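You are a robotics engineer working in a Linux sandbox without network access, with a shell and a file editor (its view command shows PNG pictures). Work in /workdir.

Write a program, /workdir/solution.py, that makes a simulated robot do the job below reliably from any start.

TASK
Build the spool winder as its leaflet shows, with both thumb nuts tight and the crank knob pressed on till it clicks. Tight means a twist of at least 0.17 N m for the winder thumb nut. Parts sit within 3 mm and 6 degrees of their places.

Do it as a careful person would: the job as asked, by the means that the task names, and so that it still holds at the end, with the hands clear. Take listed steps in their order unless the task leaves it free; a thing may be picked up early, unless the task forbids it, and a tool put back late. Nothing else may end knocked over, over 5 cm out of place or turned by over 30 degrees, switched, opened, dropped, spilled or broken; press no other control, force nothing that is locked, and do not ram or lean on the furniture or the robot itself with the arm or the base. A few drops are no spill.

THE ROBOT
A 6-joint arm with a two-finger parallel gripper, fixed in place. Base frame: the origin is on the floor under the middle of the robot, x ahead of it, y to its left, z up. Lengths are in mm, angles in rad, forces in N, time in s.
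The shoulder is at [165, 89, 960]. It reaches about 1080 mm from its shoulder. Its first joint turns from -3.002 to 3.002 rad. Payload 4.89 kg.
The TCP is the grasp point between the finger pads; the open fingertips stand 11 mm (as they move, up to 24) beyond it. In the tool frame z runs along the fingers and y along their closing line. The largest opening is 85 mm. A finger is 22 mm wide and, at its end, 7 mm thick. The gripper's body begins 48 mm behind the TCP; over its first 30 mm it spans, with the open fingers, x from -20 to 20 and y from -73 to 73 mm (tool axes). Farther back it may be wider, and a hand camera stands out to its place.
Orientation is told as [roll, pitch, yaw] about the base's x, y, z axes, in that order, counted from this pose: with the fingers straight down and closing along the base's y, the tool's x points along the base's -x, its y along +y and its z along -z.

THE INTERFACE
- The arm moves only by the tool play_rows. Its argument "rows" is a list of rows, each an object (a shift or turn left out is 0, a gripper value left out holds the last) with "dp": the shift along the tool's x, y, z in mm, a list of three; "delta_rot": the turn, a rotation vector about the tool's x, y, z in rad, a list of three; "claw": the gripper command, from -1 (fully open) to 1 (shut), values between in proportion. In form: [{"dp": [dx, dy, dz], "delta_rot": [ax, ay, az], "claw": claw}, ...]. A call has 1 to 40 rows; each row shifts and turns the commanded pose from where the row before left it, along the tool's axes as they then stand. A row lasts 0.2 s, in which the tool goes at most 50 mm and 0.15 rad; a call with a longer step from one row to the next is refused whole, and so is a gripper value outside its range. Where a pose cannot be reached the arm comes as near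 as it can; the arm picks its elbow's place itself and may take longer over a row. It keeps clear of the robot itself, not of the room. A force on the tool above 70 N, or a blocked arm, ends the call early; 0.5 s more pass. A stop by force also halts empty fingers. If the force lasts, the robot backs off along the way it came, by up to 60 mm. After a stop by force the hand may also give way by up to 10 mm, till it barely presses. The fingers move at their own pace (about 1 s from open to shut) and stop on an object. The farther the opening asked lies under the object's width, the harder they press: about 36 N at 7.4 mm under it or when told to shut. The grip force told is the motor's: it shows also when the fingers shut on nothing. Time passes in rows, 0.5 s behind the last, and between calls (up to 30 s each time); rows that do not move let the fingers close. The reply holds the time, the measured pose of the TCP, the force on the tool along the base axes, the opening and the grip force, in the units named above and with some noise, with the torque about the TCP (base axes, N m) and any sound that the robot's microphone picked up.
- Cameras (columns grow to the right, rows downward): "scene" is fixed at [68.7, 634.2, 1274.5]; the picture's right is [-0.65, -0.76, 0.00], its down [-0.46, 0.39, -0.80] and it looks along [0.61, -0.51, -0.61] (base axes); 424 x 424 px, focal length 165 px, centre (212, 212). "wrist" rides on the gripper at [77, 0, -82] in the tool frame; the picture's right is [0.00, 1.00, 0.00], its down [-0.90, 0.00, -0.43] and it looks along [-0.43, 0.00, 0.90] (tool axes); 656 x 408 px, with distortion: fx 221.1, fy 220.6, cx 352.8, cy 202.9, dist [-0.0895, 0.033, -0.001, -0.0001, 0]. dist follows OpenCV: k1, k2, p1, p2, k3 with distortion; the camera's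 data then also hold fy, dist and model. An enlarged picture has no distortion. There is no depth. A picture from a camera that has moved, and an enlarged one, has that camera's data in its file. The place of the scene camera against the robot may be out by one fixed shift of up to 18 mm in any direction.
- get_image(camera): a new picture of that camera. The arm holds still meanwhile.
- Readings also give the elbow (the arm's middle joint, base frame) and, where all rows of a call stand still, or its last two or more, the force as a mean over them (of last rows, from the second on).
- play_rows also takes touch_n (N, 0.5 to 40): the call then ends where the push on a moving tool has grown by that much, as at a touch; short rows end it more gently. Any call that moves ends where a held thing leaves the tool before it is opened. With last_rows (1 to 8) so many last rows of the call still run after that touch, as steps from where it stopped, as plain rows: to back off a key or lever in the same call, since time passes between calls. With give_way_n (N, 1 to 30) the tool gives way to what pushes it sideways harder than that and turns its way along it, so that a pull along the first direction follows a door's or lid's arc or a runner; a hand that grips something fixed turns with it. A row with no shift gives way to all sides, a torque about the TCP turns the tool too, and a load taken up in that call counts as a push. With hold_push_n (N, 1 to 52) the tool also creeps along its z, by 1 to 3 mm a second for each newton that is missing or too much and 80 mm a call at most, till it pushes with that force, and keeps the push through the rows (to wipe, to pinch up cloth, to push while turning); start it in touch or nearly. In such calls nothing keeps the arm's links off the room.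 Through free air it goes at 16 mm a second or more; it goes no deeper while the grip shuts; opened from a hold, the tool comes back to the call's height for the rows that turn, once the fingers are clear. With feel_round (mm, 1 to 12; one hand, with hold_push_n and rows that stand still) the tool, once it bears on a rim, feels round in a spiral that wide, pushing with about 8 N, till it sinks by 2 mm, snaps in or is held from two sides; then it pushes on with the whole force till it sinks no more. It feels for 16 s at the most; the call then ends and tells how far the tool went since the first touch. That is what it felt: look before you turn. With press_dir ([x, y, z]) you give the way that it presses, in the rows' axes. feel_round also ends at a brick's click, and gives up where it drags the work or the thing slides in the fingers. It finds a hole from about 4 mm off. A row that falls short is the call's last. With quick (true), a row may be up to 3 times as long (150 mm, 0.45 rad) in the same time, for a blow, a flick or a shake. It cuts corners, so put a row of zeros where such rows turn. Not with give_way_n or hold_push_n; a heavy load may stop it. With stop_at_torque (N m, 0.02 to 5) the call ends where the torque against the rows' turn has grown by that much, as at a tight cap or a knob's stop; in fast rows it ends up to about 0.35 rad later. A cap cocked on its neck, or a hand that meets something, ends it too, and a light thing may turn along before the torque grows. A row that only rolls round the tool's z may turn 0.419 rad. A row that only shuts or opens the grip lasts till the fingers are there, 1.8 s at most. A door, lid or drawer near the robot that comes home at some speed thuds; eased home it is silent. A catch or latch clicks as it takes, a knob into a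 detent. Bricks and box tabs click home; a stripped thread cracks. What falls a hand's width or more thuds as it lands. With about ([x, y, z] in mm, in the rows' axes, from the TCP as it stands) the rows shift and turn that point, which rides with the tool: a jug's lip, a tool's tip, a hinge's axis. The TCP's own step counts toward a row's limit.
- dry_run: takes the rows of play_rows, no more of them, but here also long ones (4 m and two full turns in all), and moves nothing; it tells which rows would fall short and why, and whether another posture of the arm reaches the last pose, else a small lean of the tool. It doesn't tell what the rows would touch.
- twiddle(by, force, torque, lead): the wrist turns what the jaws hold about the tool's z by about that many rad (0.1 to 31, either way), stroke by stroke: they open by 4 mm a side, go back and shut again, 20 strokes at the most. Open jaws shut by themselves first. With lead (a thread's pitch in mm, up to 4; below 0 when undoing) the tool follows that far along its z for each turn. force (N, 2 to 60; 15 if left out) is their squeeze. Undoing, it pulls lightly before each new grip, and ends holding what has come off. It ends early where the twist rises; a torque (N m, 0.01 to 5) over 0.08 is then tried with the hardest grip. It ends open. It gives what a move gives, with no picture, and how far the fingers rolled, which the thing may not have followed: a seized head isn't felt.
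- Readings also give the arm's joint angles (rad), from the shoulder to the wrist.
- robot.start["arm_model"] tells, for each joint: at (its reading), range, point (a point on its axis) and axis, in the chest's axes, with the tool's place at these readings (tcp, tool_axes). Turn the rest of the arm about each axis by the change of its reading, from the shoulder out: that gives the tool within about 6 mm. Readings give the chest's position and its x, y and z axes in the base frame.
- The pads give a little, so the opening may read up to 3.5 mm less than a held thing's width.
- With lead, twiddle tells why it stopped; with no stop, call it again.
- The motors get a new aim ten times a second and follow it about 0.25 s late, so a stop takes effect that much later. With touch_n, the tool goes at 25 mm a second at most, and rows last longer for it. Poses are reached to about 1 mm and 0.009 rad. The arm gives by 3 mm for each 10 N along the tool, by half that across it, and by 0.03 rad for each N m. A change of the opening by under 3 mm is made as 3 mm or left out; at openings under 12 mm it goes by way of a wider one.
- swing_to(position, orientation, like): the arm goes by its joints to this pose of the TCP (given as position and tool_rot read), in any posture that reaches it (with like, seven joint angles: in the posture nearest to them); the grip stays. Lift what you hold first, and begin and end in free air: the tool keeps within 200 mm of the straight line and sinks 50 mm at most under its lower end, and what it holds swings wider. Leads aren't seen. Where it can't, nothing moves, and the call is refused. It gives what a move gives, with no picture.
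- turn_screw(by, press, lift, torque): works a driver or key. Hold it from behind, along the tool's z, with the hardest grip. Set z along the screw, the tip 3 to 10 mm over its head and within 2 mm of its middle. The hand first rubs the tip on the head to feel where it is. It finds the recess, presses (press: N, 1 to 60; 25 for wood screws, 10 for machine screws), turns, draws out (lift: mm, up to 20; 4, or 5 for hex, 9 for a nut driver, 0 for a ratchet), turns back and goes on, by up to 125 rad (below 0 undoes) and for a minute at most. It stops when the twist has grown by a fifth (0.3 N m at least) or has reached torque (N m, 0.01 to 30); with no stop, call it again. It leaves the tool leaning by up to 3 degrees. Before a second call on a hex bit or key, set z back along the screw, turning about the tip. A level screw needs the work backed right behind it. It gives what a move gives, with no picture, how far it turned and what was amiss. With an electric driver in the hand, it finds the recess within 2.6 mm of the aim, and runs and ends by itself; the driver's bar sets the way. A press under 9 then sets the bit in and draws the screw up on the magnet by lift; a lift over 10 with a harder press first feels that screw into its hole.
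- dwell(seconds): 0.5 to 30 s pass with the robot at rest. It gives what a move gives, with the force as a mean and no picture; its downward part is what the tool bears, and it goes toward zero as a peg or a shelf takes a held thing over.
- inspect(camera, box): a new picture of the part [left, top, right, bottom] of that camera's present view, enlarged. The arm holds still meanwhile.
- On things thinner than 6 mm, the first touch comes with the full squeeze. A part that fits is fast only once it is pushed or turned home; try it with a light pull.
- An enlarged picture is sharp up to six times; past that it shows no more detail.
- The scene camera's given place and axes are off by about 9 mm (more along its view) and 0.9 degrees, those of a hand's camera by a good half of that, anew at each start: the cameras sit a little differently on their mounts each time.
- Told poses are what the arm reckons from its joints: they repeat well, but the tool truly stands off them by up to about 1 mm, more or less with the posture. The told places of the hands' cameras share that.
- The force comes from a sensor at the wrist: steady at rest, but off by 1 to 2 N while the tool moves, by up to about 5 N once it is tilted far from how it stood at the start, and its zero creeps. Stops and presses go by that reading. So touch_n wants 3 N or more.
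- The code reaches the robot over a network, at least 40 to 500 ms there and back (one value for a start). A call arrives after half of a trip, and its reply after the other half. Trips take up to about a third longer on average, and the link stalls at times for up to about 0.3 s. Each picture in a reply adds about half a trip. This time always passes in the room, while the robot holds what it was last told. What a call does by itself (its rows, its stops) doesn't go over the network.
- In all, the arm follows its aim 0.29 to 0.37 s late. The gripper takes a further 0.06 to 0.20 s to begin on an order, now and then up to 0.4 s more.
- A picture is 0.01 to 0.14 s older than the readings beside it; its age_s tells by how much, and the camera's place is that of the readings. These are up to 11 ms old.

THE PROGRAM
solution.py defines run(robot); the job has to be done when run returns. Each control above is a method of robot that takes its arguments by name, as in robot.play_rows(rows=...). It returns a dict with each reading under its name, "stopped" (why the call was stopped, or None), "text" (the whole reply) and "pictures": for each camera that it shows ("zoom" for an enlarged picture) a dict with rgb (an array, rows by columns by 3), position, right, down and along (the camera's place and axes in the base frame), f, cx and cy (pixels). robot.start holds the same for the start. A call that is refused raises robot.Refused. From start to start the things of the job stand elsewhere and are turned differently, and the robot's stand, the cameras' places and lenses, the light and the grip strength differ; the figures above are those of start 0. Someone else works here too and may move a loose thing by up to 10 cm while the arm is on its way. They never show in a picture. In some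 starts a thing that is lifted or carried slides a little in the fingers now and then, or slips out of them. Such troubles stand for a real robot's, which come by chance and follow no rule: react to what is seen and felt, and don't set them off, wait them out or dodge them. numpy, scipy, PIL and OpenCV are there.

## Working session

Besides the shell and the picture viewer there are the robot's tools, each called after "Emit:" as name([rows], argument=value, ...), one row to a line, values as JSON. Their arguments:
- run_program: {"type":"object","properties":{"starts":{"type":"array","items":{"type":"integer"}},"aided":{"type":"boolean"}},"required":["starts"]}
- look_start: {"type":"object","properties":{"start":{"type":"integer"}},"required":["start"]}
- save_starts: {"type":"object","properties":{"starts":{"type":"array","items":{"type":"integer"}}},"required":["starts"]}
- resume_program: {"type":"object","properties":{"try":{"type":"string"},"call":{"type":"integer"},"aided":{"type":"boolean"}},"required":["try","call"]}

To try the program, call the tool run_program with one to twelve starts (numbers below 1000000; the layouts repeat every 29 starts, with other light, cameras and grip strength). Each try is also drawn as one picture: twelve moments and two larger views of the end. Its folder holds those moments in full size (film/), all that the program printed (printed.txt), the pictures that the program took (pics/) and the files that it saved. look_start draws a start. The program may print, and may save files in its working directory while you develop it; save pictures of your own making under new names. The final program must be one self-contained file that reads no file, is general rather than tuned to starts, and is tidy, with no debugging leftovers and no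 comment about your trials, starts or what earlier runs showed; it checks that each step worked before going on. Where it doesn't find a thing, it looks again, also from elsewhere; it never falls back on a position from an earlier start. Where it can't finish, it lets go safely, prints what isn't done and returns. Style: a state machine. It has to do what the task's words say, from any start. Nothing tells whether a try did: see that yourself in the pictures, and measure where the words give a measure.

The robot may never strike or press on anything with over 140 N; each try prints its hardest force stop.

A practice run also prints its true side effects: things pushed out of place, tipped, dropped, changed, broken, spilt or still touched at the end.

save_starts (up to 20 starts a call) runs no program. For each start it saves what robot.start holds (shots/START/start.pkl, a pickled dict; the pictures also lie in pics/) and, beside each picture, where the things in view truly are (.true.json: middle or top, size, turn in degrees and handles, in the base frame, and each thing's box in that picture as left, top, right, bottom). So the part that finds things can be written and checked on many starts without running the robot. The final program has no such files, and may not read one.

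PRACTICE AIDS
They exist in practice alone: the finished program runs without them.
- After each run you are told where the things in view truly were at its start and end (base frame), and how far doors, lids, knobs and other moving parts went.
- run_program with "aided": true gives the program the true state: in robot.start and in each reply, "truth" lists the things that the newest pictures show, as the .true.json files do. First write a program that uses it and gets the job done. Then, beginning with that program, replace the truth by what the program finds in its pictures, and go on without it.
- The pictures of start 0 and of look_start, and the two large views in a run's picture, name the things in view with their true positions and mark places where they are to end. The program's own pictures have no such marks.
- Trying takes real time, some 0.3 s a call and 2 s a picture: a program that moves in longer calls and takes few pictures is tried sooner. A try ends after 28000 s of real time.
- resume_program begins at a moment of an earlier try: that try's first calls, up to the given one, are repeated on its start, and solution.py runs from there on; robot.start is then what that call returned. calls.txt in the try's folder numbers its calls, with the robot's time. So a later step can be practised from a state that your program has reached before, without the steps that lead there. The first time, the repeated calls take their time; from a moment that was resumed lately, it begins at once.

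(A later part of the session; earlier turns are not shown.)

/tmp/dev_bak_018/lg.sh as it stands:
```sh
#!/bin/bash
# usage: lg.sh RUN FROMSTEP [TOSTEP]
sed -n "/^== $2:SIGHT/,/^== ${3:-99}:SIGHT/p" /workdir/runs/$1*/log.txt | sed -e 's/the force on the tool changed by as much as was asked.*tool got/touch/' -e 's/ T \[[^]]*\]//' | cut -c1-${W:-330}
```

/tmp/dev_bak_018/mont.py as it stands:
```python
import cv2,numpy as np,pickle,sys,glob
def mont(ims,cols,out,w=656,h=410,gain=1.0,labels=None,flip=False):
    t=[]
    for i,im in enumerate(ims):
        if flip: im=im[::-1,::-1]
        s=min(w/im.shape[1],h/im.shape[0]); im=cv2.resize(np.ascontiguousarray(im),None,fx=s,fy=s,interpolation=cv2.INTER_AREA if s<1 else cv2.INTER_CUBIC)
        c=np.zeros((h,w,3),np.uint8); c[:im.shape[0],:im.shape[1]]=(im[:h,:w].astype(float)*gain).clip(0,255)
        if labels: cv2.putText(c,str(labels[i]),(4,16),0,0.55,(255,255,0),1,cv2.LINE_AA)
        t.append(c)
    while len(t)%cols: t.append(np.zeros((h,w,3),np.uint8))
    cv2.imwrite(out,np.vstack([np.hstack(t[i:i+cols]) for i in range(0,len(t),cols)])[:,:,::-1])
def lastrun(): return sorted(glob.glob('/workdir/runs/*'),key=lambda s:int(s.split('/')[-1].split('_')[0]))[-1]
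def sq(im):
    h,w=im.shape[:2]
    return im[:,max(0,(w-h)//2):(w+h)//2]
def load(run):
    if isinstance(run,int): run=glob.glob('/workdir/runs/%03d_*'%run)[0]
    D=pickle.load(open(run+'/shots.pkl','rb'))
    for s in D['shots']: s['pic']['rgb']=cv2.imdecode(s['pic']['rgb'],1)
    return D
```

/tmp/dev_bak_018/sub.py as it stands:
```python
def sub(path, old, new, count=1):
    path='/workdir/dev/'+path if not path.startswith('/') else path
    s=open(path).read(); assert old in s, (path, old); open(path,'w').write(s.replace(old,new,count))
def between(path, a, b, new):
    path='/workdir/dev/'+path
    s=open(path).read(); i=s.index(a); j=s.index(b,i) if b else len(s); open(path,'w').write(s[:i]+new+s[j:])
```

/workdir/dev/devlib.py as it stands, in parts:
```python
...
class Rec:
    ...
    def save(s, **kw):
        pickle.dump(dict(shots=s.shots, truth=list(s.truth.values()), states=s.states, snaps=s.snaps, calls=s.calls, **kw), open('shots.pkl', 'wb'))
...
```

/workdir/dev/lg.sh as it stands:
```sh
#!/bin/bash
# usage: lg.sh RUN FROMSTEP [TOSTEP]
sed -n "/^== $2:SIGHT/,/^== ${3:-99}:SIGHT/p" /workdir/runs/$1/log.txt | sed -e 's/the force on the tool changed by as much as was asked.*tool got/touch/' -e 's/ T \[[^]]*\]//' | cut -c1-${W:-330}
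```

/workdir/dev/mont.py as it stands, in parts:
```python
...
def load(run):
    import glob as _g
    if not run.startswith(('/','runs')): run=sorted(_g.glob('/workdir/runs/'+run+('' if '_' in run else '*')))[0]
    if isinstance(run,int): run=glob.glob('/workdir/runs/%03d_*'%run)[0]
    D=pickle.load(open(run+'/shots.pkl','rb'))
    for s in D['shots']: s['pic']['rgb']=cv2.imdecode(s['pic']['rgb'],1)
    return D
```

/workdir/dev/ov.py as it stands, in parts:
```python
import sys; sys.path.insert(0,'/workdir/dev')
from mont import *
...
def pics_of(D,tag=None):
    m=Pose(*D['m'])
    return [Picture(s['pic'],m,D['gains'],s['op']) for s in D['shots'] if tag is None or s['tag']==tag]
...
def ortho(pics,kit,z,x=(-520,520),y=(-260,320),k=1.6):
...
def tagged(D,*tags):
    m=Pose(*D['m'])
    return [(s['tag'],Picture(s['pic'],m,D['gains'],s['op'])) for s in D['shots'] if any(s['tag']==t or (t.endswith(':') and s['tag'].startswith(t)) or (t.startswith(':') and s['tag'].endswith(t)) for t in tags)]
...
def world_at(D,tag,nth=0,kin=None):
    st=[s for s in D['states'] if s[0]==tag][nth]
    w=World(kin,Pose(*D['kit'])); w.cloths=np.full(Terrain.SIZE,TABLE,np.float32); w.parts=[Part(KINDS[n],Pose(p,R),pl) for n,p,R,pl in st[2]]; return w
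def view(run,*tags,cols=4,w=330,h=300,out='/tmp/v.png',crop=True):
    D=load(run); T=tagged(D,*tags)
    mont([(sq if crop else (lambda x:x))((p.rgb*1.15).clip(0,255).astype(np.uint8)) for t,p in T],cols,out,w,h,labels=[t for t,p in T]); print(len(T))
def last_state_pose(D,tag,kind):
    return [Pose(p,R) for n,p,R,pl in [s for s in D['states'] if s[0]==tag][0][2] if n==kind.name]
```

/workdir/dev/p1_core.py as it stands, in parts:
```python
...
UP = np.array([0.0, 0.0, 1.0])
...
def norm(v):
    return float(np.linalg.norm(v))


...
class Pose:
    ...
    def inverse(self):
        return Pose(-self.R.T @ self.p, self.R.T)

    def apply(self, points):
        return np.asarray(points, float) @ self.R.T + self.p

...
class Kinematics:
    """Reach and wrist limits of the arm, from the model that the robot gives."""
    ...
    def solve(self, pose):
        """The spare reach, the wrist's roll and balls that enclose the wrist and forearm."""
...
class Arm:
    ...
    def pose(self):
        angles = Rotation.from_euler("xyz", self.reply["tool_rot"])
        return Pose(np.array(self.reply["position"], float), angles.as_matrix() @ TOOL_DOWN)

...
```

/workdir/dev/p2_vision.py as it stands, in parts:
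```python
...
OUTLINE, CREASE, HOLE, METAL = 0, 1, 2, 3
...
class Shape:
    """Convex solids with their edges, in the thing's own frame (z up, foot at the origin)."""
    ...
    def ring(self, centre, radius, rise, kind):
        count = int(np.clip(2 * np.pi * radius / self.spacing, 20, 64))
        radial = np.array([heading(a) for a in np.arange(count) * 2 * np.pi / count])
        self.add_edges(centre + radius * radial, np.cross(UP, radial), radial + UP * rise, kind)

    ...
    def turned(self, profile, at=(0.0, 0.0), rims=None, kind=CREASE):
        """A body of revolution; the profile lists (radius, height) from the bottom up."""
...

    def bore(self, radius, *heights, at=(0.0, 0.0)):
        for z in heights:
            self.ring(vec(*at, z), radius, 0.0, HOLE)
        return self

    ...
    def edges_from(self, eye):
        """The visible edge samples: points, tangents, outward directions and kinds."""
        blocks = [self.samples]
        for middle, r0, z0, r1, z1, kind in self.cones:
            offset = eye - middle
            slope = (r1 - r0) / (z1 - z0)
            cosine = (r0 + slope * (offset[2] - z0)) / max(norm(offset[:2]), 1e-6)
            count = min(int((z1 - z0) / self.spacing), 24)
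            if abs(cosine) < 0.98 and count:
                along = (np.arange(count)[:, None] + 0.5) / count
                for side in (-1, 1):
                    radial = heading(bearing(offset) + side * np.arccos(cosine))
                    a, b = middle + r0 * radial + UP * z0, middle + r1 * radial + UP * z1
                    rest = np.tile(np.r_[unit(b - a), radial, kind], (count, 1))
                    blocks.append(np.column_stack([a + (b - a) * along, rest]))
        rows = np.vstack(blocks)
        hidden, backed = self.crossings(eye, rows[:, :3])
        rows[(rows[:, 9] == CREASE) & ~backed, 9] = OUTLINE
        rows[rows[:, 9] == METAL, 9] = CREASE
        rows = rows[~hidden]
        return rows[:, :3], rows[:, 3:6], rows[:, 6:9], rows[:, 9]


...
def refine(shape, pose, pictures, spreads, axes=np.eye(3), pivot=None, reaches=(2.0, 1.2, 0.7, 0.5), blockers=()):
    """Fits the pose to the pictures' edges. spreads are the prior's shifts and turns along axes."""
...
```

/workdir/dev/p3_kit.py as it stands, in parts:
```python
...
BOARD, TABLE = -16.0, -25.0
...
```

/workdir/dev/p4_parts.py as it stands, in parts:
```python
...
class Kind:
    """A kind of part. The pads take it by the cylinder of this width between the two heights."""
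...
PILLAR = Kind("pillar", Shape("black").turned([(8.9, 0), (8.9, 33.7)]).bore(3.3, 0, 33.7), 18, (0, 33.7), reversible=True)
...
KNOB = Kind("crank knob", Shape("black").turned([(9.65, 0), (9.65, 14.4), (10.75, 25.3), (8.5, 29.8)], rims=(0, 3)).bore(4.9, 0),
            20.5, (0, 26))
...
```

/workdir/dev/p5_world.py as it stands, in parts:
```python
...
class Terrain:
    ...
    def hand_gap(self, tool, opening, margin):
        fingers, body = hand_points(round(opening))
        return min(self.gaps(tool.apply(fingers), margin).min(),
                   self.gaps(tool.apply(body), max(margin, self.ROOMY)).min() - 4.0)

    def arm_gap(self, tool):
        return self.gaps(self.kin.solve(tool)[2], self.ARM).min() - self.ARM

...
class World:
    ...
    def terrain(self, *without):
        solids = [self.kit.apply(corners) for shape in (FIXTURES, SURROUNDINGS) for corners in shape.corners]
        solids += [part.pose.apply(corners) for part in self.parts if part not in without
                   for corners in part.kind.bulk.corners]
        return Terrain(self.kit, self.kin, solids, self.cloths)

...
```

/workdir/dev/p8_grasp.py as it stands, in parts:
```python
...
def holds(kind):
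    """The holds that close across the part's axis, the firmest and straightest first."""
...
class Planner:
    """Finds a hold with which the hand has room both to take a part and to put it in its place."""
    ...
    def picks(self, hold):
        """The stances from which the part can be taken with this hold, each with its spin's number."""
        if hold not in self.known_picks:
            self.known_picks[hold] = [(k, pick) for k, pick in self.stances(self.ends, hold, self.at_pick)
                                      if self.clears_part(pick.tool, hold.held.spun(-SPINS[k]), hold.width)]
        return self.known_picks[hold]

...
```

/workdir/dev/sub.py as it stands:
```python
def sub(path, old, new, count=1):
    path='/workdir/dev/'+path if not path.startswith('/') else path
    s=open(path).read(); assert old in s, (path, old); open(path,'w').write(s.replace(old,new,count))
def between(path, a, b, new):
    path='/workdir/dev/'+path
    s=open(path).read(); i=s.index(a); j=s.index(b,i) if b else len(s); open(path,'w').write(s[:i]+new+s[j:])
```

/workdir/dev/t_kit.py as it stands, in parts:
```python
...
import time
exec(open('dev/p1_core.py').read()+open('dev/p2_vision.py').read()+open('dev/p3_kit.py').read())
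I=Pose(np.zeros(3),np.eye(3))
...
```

View /tmp/v.png

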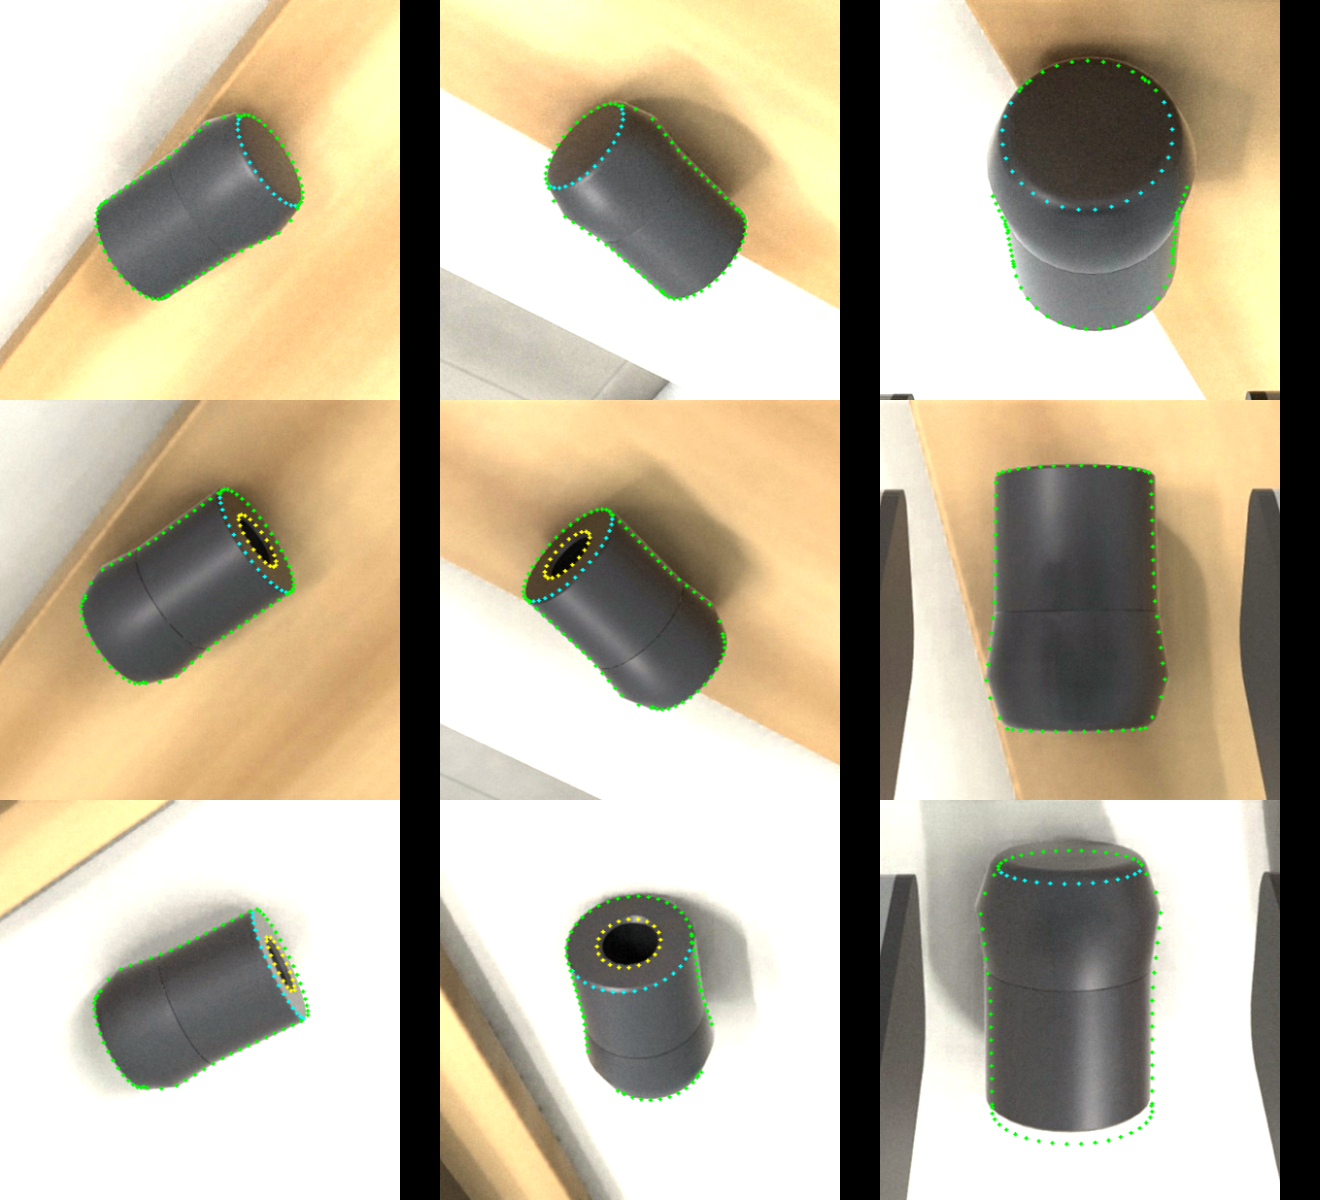

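```bash
cd /workdir; cat > /tmp/e.py <<'E'
import sys; sys.path.insert(0,'/workdir/dev')
from sub import *
sub('dev/p2_vision.py','''        rows[(rows[:, 9] == CREASE) & ~backed, 9] = OUTLINE
''','''        hidden |= (rows[:, 9] == OUTLINE) & backed
        rows[(rows[:, 9] == CREASE) & ~backed, 9] = OUTLINE
''')
sub('dev/p2_vision.py','''    def bore(self, radius''','''    def bulge(self, radius, z):
        """A rounded ridge, which shows only where it is part of the outline."""
        self.ring(UP * z, radius, 0.0, OUTLINE)
        return self

    def bore(self, radius''')
E
python3 /tmp/e.py; cat > /tmp/a.py <<'E'
exec(open('/workdir/dev/ov.py').read())
sets=[]
for run in ('022_start1','022_start3','022_start2','022_start4','022_start6'):
    D=load(run)
    P=[p for t,p in tagged(D,'18:LOCATE')][:2]; L=[p for t,p in tagged(D,'18:PICK')][:1]
    sets.append([last_state_pose(D,'18:PICK',KNOB)[0],P+L])
    if run!='022_start3' and run!='022_start6':
        sets.append([last_state_pose(D,'19:SIGHT',KNOB)[0],[p for t,p in tagged(D,'18:CHECK')][:2]])
def shape(x):
    return Shape("black").turned([(x[0], 0), (x[0], x[1]), (x[2], x[3]), (x[4], x[5])], rims=(0, 3)).bulge(x[2],x[3]).bore(x[6], 0)
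def score(x,upd=False):
    s=shape(x);t=[]
    for e in sets:
        f=refine(s,e[0],e[1],(3,3,3,.15,.15,.15),pivot=KNOB.centre,reaches=(1.2,.7,.5) if upd else (.6,.5)); t.append(f.quality)
        if upd: e[0]=f.pose
    return np.mean(t) if not upd else (np.mean(t),np.round(t,2))
x=np.array([9.65,14.4,10.75,25.3,8.5,29.8,4.9]); print(score(x,True))
x=np.array([9.55,17.5,11,24.5,8.5,30,4.5]); b=score(x,True); print(b); b=b[0]
for it,k in enumerate((1,1,.5)):
    for i,h in enumerate((.1,1,.15,.7,.25,.2,.25)):
        for sg in (1,-1):
            y=x.copy(); y[i]+=sg*h*k; v=score(y)
            if v>b: x,b=y,v; break
    r=score(x,True); b=score(x); print(x.round(2),r)
E
OMP_NUM_THREADS=1 python3 /tmp/a.py
```

```text
Traceback (most recent call last):
  File "/tmp/e.py", line 3, in <module>
    sub('dev/p2_vision.py','''        rows[(rows[:, 9] == CREASE) & ~backed, 9] = OUTLINE
    ~~~^^^^^^^^^^^^^^^^^^^^^^^^^^^^^^^^^^^^^^^^^^^^^^^^^^^^^^^^^^^^^^^^^^^^^^^^^^^^^^^^^^
  File "/workdir/dev/sub.py", line 3, in sub
    s=open(path).read(); assert old in s, (path, old); open(path,'w').write(s.replace(old,new,count))
      ~~~~^^^^^^
FileNotFoundError: [Errno 2] No such file or directory: '/workdir/dev/dev/p2_vision.py'
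Traceback (most recent call last):
  File "/tmp/a.py", line 17, in <module>
    x=np.array([9.65,14.4,10.75,25.3,8.5,29.8,4.9]); print(score(x,True))
                                                           ~~~~~^^^^^^^^
  File "/tmp/a.py", line 12, in score
    s=shape(x);t=[]
  File "/tmp/a.py", line 10, in shape
    return Shape("black").turned([(x[0], 0), (x[0], x[1]), (x[2], x[3]), (x[4], x[5])], rims=(0, 3)).bulge(x[2],x[3]).bore(x[6], 0)
           ^^^^^^^^^^^^^^^^^^^^^^^^^^^^^^^^^^^^^^^^^^^^^^^^^^^^^^^^^^^^^^^^^^^^^^^^^^^^^^^^^^^^^^^^^^^^^^^
AttributeError: 'Shape' object has no attribute 'bulge'
```

```bash
cd /workdir; W=150 dev/lg.sh 022_start5 10 | head -24; for s in 1 2 4 6; do W=110 dev/lg.sh 022_start$s 12 13 | grep -v "^locate\|^plan\|grip\|=="; echo; done; cat dev/p5_world.py
```

```text
== 10:SIGHT pillar call 364 clock 756.9 real 545
sight q 0.70 [-0.    0.16 -0.26] spin -0
locate pillar 2 False q 0.56 lead 0.28 tilt 89
plan pillar cost 1.86 slant 60 lean 29 60  open 30.0 30.0 drop 0.0 
last look q 0.40 share 0.81 [0.52 0.21 0.04]
   grip F [0.3 0.5 0. ] op 17.7 t 793.3 
in hand q 0.55 share 0.66 [0.82 0.34 0.42] [ 0.2 -0.3  0. ]
aim [-0.15 -0.34 62.17]
   lower gap 0.8 F [ 1.5 -4.8  3. ] op 17.7 t 816.6 stopped in row 3: touch
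on seat q 0.41 [-0.38  0.18 -0.05] tilt 0.3
== 11:SIGHT pillar call 395 clock 829.7 real 602
sight q 0.66 [ 0.21  0.13 -0.03] spin -0
locate pillar 2 False q 0.58 lead 0.31 tilt 1
plan pillar NONE
locate guide post 2 False q 0.63 lead 0.09 tilt 0
plan guide post cost 2.24 slant 60 lean 60 30  open 28.0 28.0 drop 0.0 park
last look q 0.51 share 1.00 [-0.13  0.57  0.05]
   grip F [ 0.  -0.4  0.4] op 16.1 t 883.5 
in hand q 0.36 share 0.89 [-0.31 -0.12  2.63] [ 0.9 -0.7  0. ]
aim [0.98 0.69 6.32]
   lower gap -1.6 F [-0.3  0.6  0.3] op 16.1 t 903.8 stopped in row 7: touch
locate pillar 2 False q 0.62 lead 0.36 tilt 1
plan pillar NONE
Setback in MAKE_ROOM: the hand has no room to take or fit the pillar
sight q 0.67 [ 0.    0.06 -0.31] spin -0
sight q 0.69 [ 0.01 -0.12 -0.08] spin -0
last look q 0.78 share 0.81 [-0.74  0.6  -0.18]
in hand q 0.55 share 0.65 [-0.18  0.79  0.32] [ 0.1 -0.2  0.3]
aim [ 2.500e-01 -1.000e-02  2.774e+01]
   lower gap 7.9 F [ 0.4 -0.2 -0.5] op 38.0 t 878.6 stopped in row 17: touch
   lower gap -0.2 F [-2.2  0.   6.9] op 38.0 t 881.8 
on seat q 0.64 [ 0.62 -0.09  0.44] tilt 0.6

sight q 0.61 [0.1  0.4  0.07] spin -0
sight q 0.59 [-0.16  0.07 -0.01] spin -0
last look q 0.75 share 0.81 [0.39 0.02 0.21]
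in hand q 0.52 share 0.65 [ 0.41  0.69 -0.1 ] [0.1 0.1 0. ]
aim [ 0.21  0.66 27.72]
   lower gap 5.0 F [-0.5  0.   0.9] op 38.0 t 901.4 stopped in row 19: touch
   lower gap 5.0 F [-0.7 -0.1  0.8] op 38.0 t 903.4 stopped in row 7: touch
on seat q 0.66 [-0.1  -0.08  5.26] tilt 2.0
Setback in CHECK: the bridge stands 5.3 mm off its seat
last look q 0.71 share 0.74 [0.11 0.19 0.06]
in hand q 0.52 share 0.65 [ 0.06  0.7  -0.19] [-0.   0.  -0.2]
aim [-0.43  0.09 27.94]
   lower gap 0.4 F [-1.1 -0.3  4.4] op 38.0 t 945.9 
on seat q 0.63 [ 0.63  0.01 -0.11] tilt 0.5

sight q 0.65 [-0.13  0.1  -0.32] spin -0
sight q 0.65 [-0.1   0.25 -0.23] spin -0
last look q 0.74 share 0.80 [-0.1   0.25  0.01]
in hand q 0.53 share 0.66 [ 0.88 -0.78  0.74] [-0.1 -0.1 -0.2]
aim [ 0.51 -0.18 27.55]
   lower gap 9.5 F [ 0.2 -1.1 -0.5] op 38.1 t 952.3 stopped in row 15: touch
   lower gap 9.5 F [ 0.8 -1.4  0.1] op 38.1 t 954.4 stopped in row 7: touch
on seat q 0.69 [ 1.03 -0.3  10.29] tilt 0.4
Setback in CHECK: the bridge stands 10.3 mm off its seat
last look q 0.68 share 0.75 [-0.51  0.23 -0.17]
in hand q 0.54 share 0.66 [-0.   -0.6   0.29] [ 0.1 -0.2  0.1]
aim [-0.51  0.26 27.9 ]
   lower gap -0.5 F [-0.5 -2.9  2.3] op 38.1 t 999.2 
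on seat q 0.59 [ 0.54 -0.38 -0.06] tilt 0.6

sight q 0.62 [ 0.35  0.03 -0.11] spin -0
sight q 0.62 [ 0.4   0.13 -0.13] spin -0
last look q 0.76 share 0.81 [ 0.15 -0.14 -0.06]
in hand q 0.57 share 0.65 [ 0.91 -0.83  0.23] [-0.1  0.1  0.1]
aim [-0.4   0.3  27.16]
   lower gap 10.1 F [ 0.  0. -1.] op 38.1 t 847.5 stopped in row 16: touch
   lower gap 10.1 F [ 0.2  0.1 -0.3] op 38.1 t 849.5 stopped in row 7: touch
on seat q 0.70 [ 0.78  0.1  10.02] tilt 0.7
Setback in CHECK: the bridge stands 10.0 mm off its seat
last look q 0.72 share 0.75 [-0.07 -0.11 -0.  ]
in hand q 0.54 share 0.65 [ 0.4  -0.32 -0.32] [0.1 0.  0. ]
aim [-0.12  0.04 28.27]
   lower gap 1.0 F [-1.4 -1.1  3.5] op 38.1 t 890.8 
on seat q 0.66 [ 0.28 -0.32 -0.25] tilt 0.3



# ----------------------------------------------------------------------------- keeping clear

def box_points(x, y, z, spacing):
    """Points on the faces of a box."""
    axes = [np.linspace(low, high, int(np.ceil((high - low) / spacing)) + 1) for low, high in (x, y, z)]
    points = grid(*axes)
    return points[((points == points.min(0)) | (points == points.max(0))).any(1)]


@lru_cache(maxsize=None)
def hand_points(opening):
    """Points on the fingers and on the rest of the hand, in the tool frame."""
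    half, tip = opening / 2, fingertip(opening)
    finger = np.vstack([box_points((-11, 11), (half, half + 7.5), (tip - 38, tip), 3.7),
                        box_points((-8, 8), (half + 7.5, half + 15), (tip - 36, tip - 6), 4.0),
                        box_points((-19, 19), (half, half + 32), (tip - 60, tip - 38), 7.0)])
    link = box_points((-20, 20), (0, max(half + 32, 62)), (-90, -48), 8.0)
    barrel = [radius * heading(a) + UP * z for z in np.arange(-180, -89, 9) for a in np.arange(28) * np.pi / 14
              for radius in ((38.0,) if z < -90 else (20.0, 29.0, 38.0))]
    body = np.vstack([box_points((60, 94), (-12, 12), (-112, -81), 8.0), box_points((36, 60), (-12, 12), (-115, -95), 8.0),
                      box_points((-53, -29), (-15, 15), (-117, -82), 8.0), barrel])
    mirror = vec(1, -1, 1)
    return np.vstack([finger, finger * mirror]), np.vstack([link, link * mirror, body])


class Terrain:
    """The height of everything that the hand has to keep clear of, over a grid in the kit frame."""

    CORNER, SIZE = vec(-800.0, -450.0), (950, 1600)
    TIGHT, ROOMY, WIDE, ARM = 1, 5, 20, 60

    def __init__(self, kit, kin, solids, cloths):
        self.back, self.kin, self.maps = kit.inverse(), kin, {}
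        self.heights = np.maximum(np.full(self.SIZE, TABLE, np.float32), cloths)
        for corners in solids:
            local = self.back.apply(corners)
            cells = np.rint((cv2.convexHull(local[:, :2].astype(np.float32))[:, 0] - self.CORNER) * 16).astype(np.int32)
            low = np.clip(cells.min(0) // 16, 0, None)
            patch = self.heights[low[1]:max(cells[:, 1].max() // 16 + 2, 0), low[0]:max(cells[:, 0].max() // 16 + 2, 0)]
            if patch.size:
                mask = cv2.fillConvexPoly(np.zeros(patch.shape, np.uint8), cells - 16 * low, 1, shift=4)
                patch[mask > 0] = np.maximum(patch[mask > 0], local[:, 2].max())

    def gaps(self, points, margin):
        """How far each point stands above all that lies within the margin round it."""
        if margin not in self.maps:
            outline = cv2.MORPH_ELLIPSE if 1 < margin <= self.ROOMY else cv2.MORPH_RECT
            self.maps[margin] = cv2.dilate(self.heights, cv2.getStructuringElement(outline, (2 * margin + 1,) * 2))
        local = self.back.apply(points)
        cells = np.clip(np.rint(local[:, :2] - self.CORNER).astype(int), 0, np.array(self.SIZE[::-1]) - 1)
        return local[:, 2] - self.maps[margin][cells[:, 1], cells[:, 0]]

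    def levels(self, points):
        return np.asarray(points)[:, 2] - self.gaps(points, self.TIGHT)

    def hit(self, eye, point):
        """Where the sight line through the point first comes near something."""
        line = point + unit(point - eye) * np.arange(-110.0, 30.0)[:, None]
        return line[np.argmax(np.r_[self.gaps(line[:-1], self.TIGHT) < 8.0, True])]

    def hand_gap(self, tool, opening, margin):
        fingers, body = hand_points(round(opening))
        return min(self.gaps(tool.apply(fingers), margin).min(),
                   self.gaps(tool.apply(body), max(margin, self.ROOMY)).min() - 4.0)

    def arm_gap(self, tool):
        return self.gaps(self.kin.solve(tool)[2], self.ARM).min() - self.ARM

    def hides(self, point, eye, beyond):
        """The share of sight lines to a small patch round the point that something blocks."""
        sight = unit(eye - point)
        patch = point + grid(span(8, 4), span(8, 4), [0]) @ frame_along(sight).T
        lines = patch[:, None] + sight * np.arange(beyond, 150.0, 3.0)[:, None]
        return float((self.gaps(lines.reshape(-1, 3), self.TIGHT).reshape(len(patch), -1).min(1) < 0).mean())


class World:
    """What is known of the kit, the parts and the things round them."""

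    def __init__(self, kin, kit):
        self.kin, self.kit, self.parts = kin, kit, []
        self.cloths = np.full(Terrain.SIZE, BOARD + 62.0, np.float32)

    def terrain(self, *without):
        solids = [self.kit.apply(corners) for shape in (FIXTURES, SURROUNDINGS) for corners in shape.corners]
        solids += [part.pose.apply(corners) for part in self.parts if part not in without
                   for corners in part.kind.bulk.corners]
        return Terrain(self.kit, self.kin, solids, self.cloths)

    def ground(self, points):
        """The height of the plate, the board or the table under the points."""
        x, y, _ = self.kit.inverse().apply(points).T
        on = [(x > left) & (x < right) & (y > front) & (y < back)
              for (left, right), (front, back) in ((PLATE_X, PLATE_Y), (BOARD_X, BOARD_Y))]
        return self.kit.p[2] + np.select(on, (0.0, BOARD), TABLE)

    def follow_board(self, shift):
        """Takes up a small shift of the board, which slides on the table with all that stands on it."""
        for part in self.parts:
            if self.ground([part.centre])[0] > self.kit.p[2] + BOARD - 1.0:
                part.pose = part.pose.shifted(shift)
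        self.kit = self.kit.shifted(shift)

    def free_places(self, part, R, avoid):
        """Poses on the board where the part, turned by R, can rest with room round it, the handiest first."""
        terrain, rest = self.terrain(part), rest_on(part.kind, R, np.zeros(3))
        spots = self.kit.apply(grid(np.arange(-370, 380, 10), np.arange(-175, 120, 10), [BOARD]))
        outline = cv2.convexHull(rest.apply(part.kind.points)[:, :2].astype(np.float32))[:, 0]
        outline = np.column_stack([outline, np.zeros(len(outline))])[::len(outline) // 24 + 1]
        rim = outline / np.linalg.norm(outline, axis=1, keepdims=True)
        points = spots[:, None] + np.vstack([outline + 18.0 * rim, outline * 0.7, outline * 0.3])
        flat = terrain.gaps(points.reshape(-1, 3), terrain.WIDE).reshape(len(spots), -1).min(1) > -1.0
        under = (spots[:, None] + outline + 15.0 * rim).reshape(-1, 3)
        inside = self.ground(under).reshape(len(spots), -1).min(1) > spots[:, 2] - 1.0
        chosen = []
        for spot in sorted(spots[flat & inside], key=lambda spot: norm(spot - self.kit.p) + 0.5 * norm(spot - part.centre)):
            if (len(chosen) < 3 and all(norm(spot - other) > 60.0 for other in chosen)
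                    and all(norm(spot - other) > 100.0 + part.kind.radius for other in avoid)
                    and self.kin.solve(Pose(spot + UP * 40.0, tool_rotation(self.kin.azimuth(spot))))[0] > 40.0):
                chosen.append(spot)
        return [rest.shifted(spot) for spot in chosen]

    def blockers(self, point, without=None):
        """The shapes near this point that can hide something."""
        return [(FIXTURES, self.kit)] + [(part.kind.bulk, part.pose) for part in self.parts if part is not without
                                         and norm(part.centre - point) < part.kind.radius + 110.0]


class Pilot:
    """Takes the hand, with what it holds, from place to place above the terrain."""

    def __init__(self, arm, eye, world):
        self.arm, self.eye, self.world, self.kin = arm, eye, world, arm.kin

    def go(self, poses, **options):
        stopped = self.arm.follow(poses, **options)
        if stopped:
            raise Setback("the arm stopped on its way: " + stopped)

    def travel(self, goal, terrain, load=None, opening=None):
        """Rises as far as the way needs, goes round the first joint and sinks to the goal."""
        openings = {self.arm.opening, opening or self.arm.opening}

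        def lowest_safe(pose):
            gap = min(terrain.arm_gap(pose), *(terrain.hand_gap(pose, width, terrain.WIDE) for width in openings))
            if load is not None:
                gap = min(gap, terrain.gaps(pose.apply(load), terrain.WIDE).min())
            return pose.p[2] + max(0.0, 18.0 - gap)

        path = [self.arm.aim] + self.arm.arc(self.arm.aim, goal, step=25.0)
        levels = ndimage.maximum_filter1d([lowest_safe(pose) for pose in path], 5, mode="nearest")
        levels = np.minimum(np.maximum.accumulate(levels), np.maximum.accumulate(levels[::-1])[::-1])
        path = [pose.shifted(UP * (level - pose.p[2])) for pose, level in zip(path, levels)]
        if path[0].p[2] > self.arm.aim.p[2] + 2.0:
            self.go(self.arm.line(self.arm.aim, path[0], 20.0))
        path[0] = self.arm.aim
        way = [pose for a, b in zip(path, path[1:]) for pose in self.arm.line(a, b, 45.0, 0.14)]
        if path[-1].p[2] > goal.p[2] + 2.0:
            self.go(way, opening=opening)
            way, opening = self.arm.line(self.arm.aim, goal, 20.0), None
        self.go(way, opening=opening, rest=1)
        self.arm.aim = self.arm.pose
        if norm(goal.p - self.arm.aim.p) > 4.0:
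            self.arm.settle(goal)
        if norm(goal.p - self.arm.aim.p) > 4.0:
            raise Setback("the arm fell short of a pose")

    def can_look_from(self, tool, terrain):
        return (self.kin.allows(tool) and terrain.hand_gap(tool, MAX_OPENING, terrain.WIDE) > 15.0
                and terrain.arm_gap(tool) > 15.0)

    def look_from(self, point, yaw, slant, distance, terrain):
        """Takes the camera to the nearest thing to this view that the arm can reach."""
        azimuth = self.kin.azimuth(point)
        for share, more in ((1.0, 0.0), (1.0, 0.15), (1.0, 0.3), (0.5, 0.3), (0.5, 0.5), (0.0, 0.5), (0.0, 0.7)):
            for lean in (-0.25, 0.1):
                tool = self.eye.viewpoint(point, azimuth + share * wrap(yaw - azimuth), slant + more, distance,
                                          slant + more + lean)
                if self.can_look_from(tool, terrain):
                    return self.travel(tool, terrain, opening=MAX_OPENING)
        raise Setback("no place to look from")

    def study(self, point, radius, count, terrain, earlier=(), slant=0.6):
        """Close pictures of the ball round the point, from well separated and open sides."""
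        azimuth, views = self.kin.azimuth(point), []
        for side, steep, further in grid(span(2.4, 0.4), (slant - 0.3, slant, slant + 0.3), (0, 70, 140)):
            for lean in (-0.35, -0.05):
                tool = self.eye.viewpoint(point, azimuth + side, steep, 185.0 + radius + further, steep + lean)
                if self.can_look_from(tool, terrain):
                    camera = tool.apply(CAMERA_IN_TOOL.p)
                    cost = (0.12 * abs(side) + 0.8 * abs(steep - slant) + further / 300
                            + 1.5 * terrain.hides(point, camera, min(radius, 20.0)))
                    views.append((cost, unit(camera - point), tool))
                    break
        if not views:
            raise Setback("no place to look from")
        sights, pictures = [unit(picture.camera.p - point) for picture in earlier], []
        for _ in range(count):
            _, sight, tool = min(views, key=lambda view: view[0] + sum(
                3.0 * max(0.0, 0.8 - angle_between(view[1], other)) for other in sights))
            sights.append(sight)
            self.travel(tool, terrain, opening=MAX_OPENING)
            pictures.append(self.eye.close_up(point, radius))
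        return pictures
```

```bash
cd /workdir; sed -i "s#'dev/p2#'p2#" /tmp/e.py; python3 /tmp/e.py; OMP_NUM_THREADS=1 python3 /tmp/a.py
```

```text
(np.float64(0.4123183232830202), array([0.37, 0.4 , 0.36, 0.51, 0.43, 0.4 , 0.39, 0.44]))
(np.float64(0.3916848197048739), array([0.37, 0.39, 0.33, 0.46, 0.4 , 0.39, 0.38, 0.41]))
[ 9.65 16.5  11.   24.5   8.5  29.8   4.25] (np.float64(0.4220719668108341), array([0.39, 0.42, 0.36, 0.48, 0.45, 0.43, 0.41, 0.44]))
[ 9.75 16.5  10.85 24.5   8.5  29.6   4.25] (np.float64(0.43865671482245105), array([0.4 , 0.42, 0.39, 0.49, 0.47, 0.45, 0.43, 0.47]))
[ 9.8  16.5  10.85 24.5   8.62 29.5   4.25] (np.float64(0.44598585628131304), array([0.4 , 0.44, 0.41, 0.49, 0.48, 0.45, 0.44, 0.47]))
```

```bash
cd /workdir; sed -n '/^class Kinematics/,/^class Arm/p' dev/p1_core.py; cat dev/p3_kit.py | sed -n 1,60p; cat > /tmp/b.py <<'E'
exec(open('/workdir/dev/ov.py').read())
D=load('022_start5')
view('022_start5','11:LOCATE',cols=4)
E
python3 /tmp/b.py
```

```text
class Kinematics:
    """Reach and wrist limits of the arm, from the model that the robot gives."""

    def __init__(self, start):
        model = start["arm_model"]
        point, side = np.array(model["point"]), np.array(model["axis"][1])

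        def in_plane(v):
            return norm(v - side * (v @ side))

        self.origin = np.array(start["chest position"]) + point[0]
        self.upper = in_plane(point[3] - point[1])
        self.fore = in_plane(point[4] - point[3])
        self.fore_offset = (point[4] - point[0]) @ side
        self.offset = (point[5] - point[0]) @ side
        self.link = abs((point[6] - point[5]) @ np.array(model["axis"][5]))
        self.hand = abs((np.array(model["tcp"]) - point[5]) @ np.array(model["axis"][6]))
        self.roll_limit = model["range"][6][1]

    def azimuth(self, point):
        return bearing(point - self.origin)

    def solve(self, pose):
        """The spare reach, the wrist's roll and balls that enclose the wrist and forearm."""
        wrist = pose.p - self.hand * pose.axis - self.origin
        radius = max(norm(wrist[:2]), self.offset + 1.0)
        out = heading(bearing(wrist) - np.arcsin(self.offset / radius))
        side = np.cross(UP, out)
        link = unit(np.cross(pose.axis, side))
        front = -pose.R[:, 0]
        roll = np.arctan2(np.cross(link, front) @ pose.axis, front @ link)
        knuckle = wrist - self.link * link
        end = knuckle - side * (self.offset - self.fore_offset)
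        span = np.hypot(end @ out, end[2])
        spare = min(self.upper + self.fore - 12.0 - span, span - 170.0)
        if abs(pose.axis @ side) > 0.85 or end @ out < 120.0:
            spare = min(spare, -1.0)
        cosine = (self.upper ** 2 + span ** 2 - self.fore ** 2) / (2 * self.upper * span)
        rise = np.arctan2(end[2], end @ out) + np.arccos(np.clip(cosine, -1.0, 1.0))
        elbow = self.upper * (out * np.cos(rise) + UP * np.sin(rise)) + side * self.fore_offset
        balls = [wrist, wrist + 55 * link, knuckle, knuckle - 55 * link, (knuckle + end) / 2,
                 end - side * 30] + [end + (elbow - end) * k for k in (0.0, 0.2, 0.4, 0.6)]
        return spare, float(roll), np.array(balls) + self.origin

    def allows(self, pose, roll_margin=0.15):
        spare, roll, _ = self.solve(pose)
        return spare > 0 and abs(roll) < self.roll_limit - roll_margin


class Arm:


# ----------------------------------------------------------------------------- the kit

AXLE_HOLES = [vec(x, 0.0, 0.0) for x in (-75.95, -18.65, 38.65, 80.95)]
POST_HOLE = vec(-5.95, 58.0, 0.0)
STUDS = [vec(-135.95, 0.0, 0.0), vec(135.95, 0.0, 0.0)]
PLATE_HOLES = np.array(AXLE_HOLES + [POST_HOLE])
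BRIDGE_LENGTH = 300.0
BOARD, TABLE = -16.0, -25.0
BOARD_X, BOARD_Y = (-398.0, 402.0), (-200.2, 139.8)
PLATE_X, PLATE_Y = (-150.0, 152.0), (-46.0, 72.0)
RACK_LIMITS = (190.2, 390.2), (90.5, 117.0), (BOARD, BOARD + 14.0)
RACK_PLACES = [vec(206.2 + 42.0 * k, 104.0, BOARD) for k in range(5)]


def fixtures_shape():
    """The kit's board with its plate, rack, studs, rests and pins."""
    shape = Shape().block(BOARD_X, BOARD_Y, (TABLE, BOARD)).block(PLATE_X, PLATE_Y, (BOARD, 0))
    shape.block(*RACK_LIMITS)
    for stud in STUDS:
        shape.turned([(2.9, 0), (2.9, 58)], at=stud[:2])
    for x in (-98.5, 100.5):
        shape.block((x - 5, x + 5), (-154, -95), (BOARD, BOARD + 10))
    for place in grid(206.2 + 55.0 * np.arange(4), (-22.3, 37.6)):
        shape.turned([(2, BOARD), (2, BOARD + 6)], at=place)
    return shape.turned([(4.6, BOARD), (4.6, BOARD + 6)], at=(335.3, -116.0))


FIXTURES = fixtures_shape()
RACK = Shape().block(*RACK_LIMITS)
STUD = Shape().turned([(2.9, -58), (2.9, -0.9), (2.0, 0)], rims=(0, 2))
BRIDGE_REST = vec(0.0, -125.0, BOARD + 10.0)
SURROUNDINGS = Shape().block((-800, 800), (350, 500), (TABLE, 270)).block((650, 800), (-450, 500), (TABLE, 270))


def plate_shape():
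    shape = Shape()
    for hole in AXLE_HOLES:
        shape.bore(4.05, 0.0, at=hole[:2])
    return shape.bore(5.05, 0.0, at=POST_HOLE[:2])


def blobs(mask, least=1):
    """The pixel coordinates of each connected region."""
    labels, _ = ndimage.label(mask)
    found = []
    for k, box in enumerate(ndimage.find_objects(labels)):
        rows, columns = np.nonzero(labels[box] == k + 1)
        if len(rows) >= least:
            found.append(np.column_stack([columns + box[1].start, rows + box[0].start]).astype(float))
    return found


def spot_bridge(picture, viewer):
    """The pose of a level teal bar of the bridge's proportions, y pointing away from the viewer."""
    best = None
    for pixels in blobs(likeness(picture.smooth, "teal") > 0.5, 150):
        if picture.rays(pixels)[:, 2].max() > -0.2 or not picture.contains(pixels).all():
            continue
16
```

```bash
cd /workdir; cat > /tmp/e.py <<'E'
import sys; sys.path.insert(0,'/workdir/dev')
from sub import *
between('p4_parts.py','KNOB = Kind(','ROLLER = Kind(','''KNOB = Kind("crank knob", Shape("black").turned([(9.8, 0), (9.8, 16.5), (10.85, 24.5), (8.6, 29.6)], rims=(0, 3))
            .bulge(10.85, 24.5).bore(4.25, 0), 20.5, (0, 26))
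''')
E
cat dev/sub.py; python3 /tmp/e.py; grep -n -A2 "^KNOB" dev/p4_parts.py; cat > /tmp/b.py <<'E'
exec(open('/workdir/dev/ov.py').read())
D=load('022_start5')
kin=Kinematics(D['snaps'][0]['start'])
w=world_at(D,'11:MAKE_ROOM',1,kin)
for p in w.parts:
    if not p.placed: print(p.kind.name,w.kit.inverse().apply(p.centre).round(0),round(np.degrees(p.pose.tilt)))
pil=[p for p in w.parts if p.kind is PILLAR and not p.placed][0]
print('dist',norm((pil.centre-kin.origin)[:2]),kin.origin,kin.upper,kin.fore,kin.hand,kin.link)
pl=Planner(w,pil)
n=0
for h in holds(PILLAR):
    pk=pl.picks(h)
    if pk: n+=1; print(np.degrees(h.slant).round(),pk[0][1].cost) if n<5 else 0
print(n)
for s,v in sorted(pl.at_pick.items()): print(round(np.degrees(s)),sum(c is not None for _,_,c in v),end='; ')
ims=pics_of(D,'-1:SURVEY')
Image.fromarray(ortho(ims,w.kit,BOARD,x=(150,600),y=(-100,330),k=1.8)).save('/tmp/v.png')
E
python3 /tmp/b.py
```

```text
def sub(path, old, new, count=1):
    path='/workdir/dev/'+path if not path.startswith('/') else path
    s=open(path).read(); assert old in s, (path, old); open(path,'w').write(s.replace(old,new,count))
def between(path, a, b, new):
    path='/workdir/dev/'+path
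    s=open(path).read(); i=s.index(a); j=s.index(b,i) if b else len(s); open(path,'w').write(s[:i]+new+s[j:])
80:KNOB = Kind("crank knob", Shape("black").turned([(9.8, 0), (9.8, 16.5), (10.85, 24.5), (8.6, 29.6)], rims=(0, 3))
81-            .bulge(10.85, 24.5).bore(4.25, 0), 20.5, (0, 26))
82-ROLLER = Kind("guide roller", Shape("pink").turned(
guide post [-190.   16.   -8.] 90
bridge [  -0. -125.   -1.] 0
crank [241. -92.  -2.] 0
thumb nut [310.   6.  -9.] 1
thumb nut [100. 149. -15.] 26
guide roller [ 106. -208.  -12.] 29
pillar [343. 240.  -8.] 0
crank knob [360.  33.  -5.] 88
spool hub [ 337. -115.   15.] 1
dist 1051.7991392435856 [ 5.980e+01 -1.000e-01  9.598e+02] 424.992832902502 391.96231882544294 242.00989999999996 99.99915999999996
0
-150 0; -140 0; -130 0; -120 0; -110 0; -100 0; -90 0; -80 0; -70 0; -60 1; -50 1; -40 0; -30 0; -20 0; -10 0; 0 0; 10 0; 20 0; 30 0; 40 0; 50 3; 60 4; 70 0; 80 0; 90 0; 100 0; 110 0; 120 0; 130 0; 140 0; 150 0; Traceback (most recent call last):
  File "/tmp/b.py", line 17, in <module>
    Image.fromarray(ortho(ims,w.kit,BOARD,x=(150,600),y=(-100,330),k=1.8)).save('/tmp/v.png')
    ^^^^^
NameError: name 'Image' is not defined. Did you mean: 'ndimage'?
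```

```bash
cd /workdir; cat > /tmp/b.py <<'E'
exec(open('/workdir/dev/ov.py').read())
from PIL import Image
D=load('022_start5')
kin=Kinematics(D['snaps'][0]['start'])
w=world_at(D,'11:MAKE_ROOM',1,kin)
pil=[p for p in w.parts if p.kind is PILLAR and not p.placed][0]
pl=Planner(w,pil)
for h in holds(PILLAR):
    pl.picks(h)
    if abs(h.slant)>0.8 and abs(h.slant)<1.1:
        for k,pose,c in pl.at_pick[h.slant]:
            if c is not None:
                t=pose@h.held.inverse()
                r=(np.degrees(h.slant).round(),k,h.grip.round(),round(pl.terrain.hand_gap(t,22,0),1),round(pl.terrain.arm_gap(t),1),round(kin.solve(t)[0],1),round(kin.solve(t)[1],2))
                if r[3]>1.5 and np.random.rand()<0.03: print(r)
ims=pics_of(D,'-1:SURVEY')
Image.fromarray(ortho(ims,w.kit,BOARD,x=(100,600),y=(-50,330),k=1.6)).save('/tmp/v.png')
E
python3 /tmp/b.py | head -20
```

```text
(np.float64(-50.0), 17, array([-0.,  0., 11.]), np.float64(1.8), np.float64(-23.2), np.float64(4.3), 2.7)
(np.float64(-50.0), 17, array([ 0.,  0., 11.]), np.float64(3.8), np.float64(-21.2), np.float64(4.5), 2.7)
(np.float64(-50.0), 17, array([ 2.,  0., 17.]), np.float64(9.8), np.float64(-15.0), np.float64(10.8), 2.7)
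(np.float64(50.0), 3, array([ 6.,  0., 14.]), np.float64(8.9), np.float64(-65.9), np.float64(11.9), 0.0)
(np.float64(-50.0), 17, array([-6.,  0., 16.]), np.float64(19.8), np.float64(-5.2), np.float64(6.5), 2.7)
(np.float64(-50.0), 17, array([-7.,  0., 20.]), np.float64(23.8), np.float64(-1.1), np.float64(8.7), 2.7)
(np.float64(-50.0), 17, array([ 6.,  0., 20.]), np.float64(1.8), np.float64(-22.9), np.float64(13.3), 2.69)
(np.float64(-50.0), 17, array([-8.,  0., 21.]), np.float64(25.8), np.float64(0.9), np.float64(9.0), 2.7)
```

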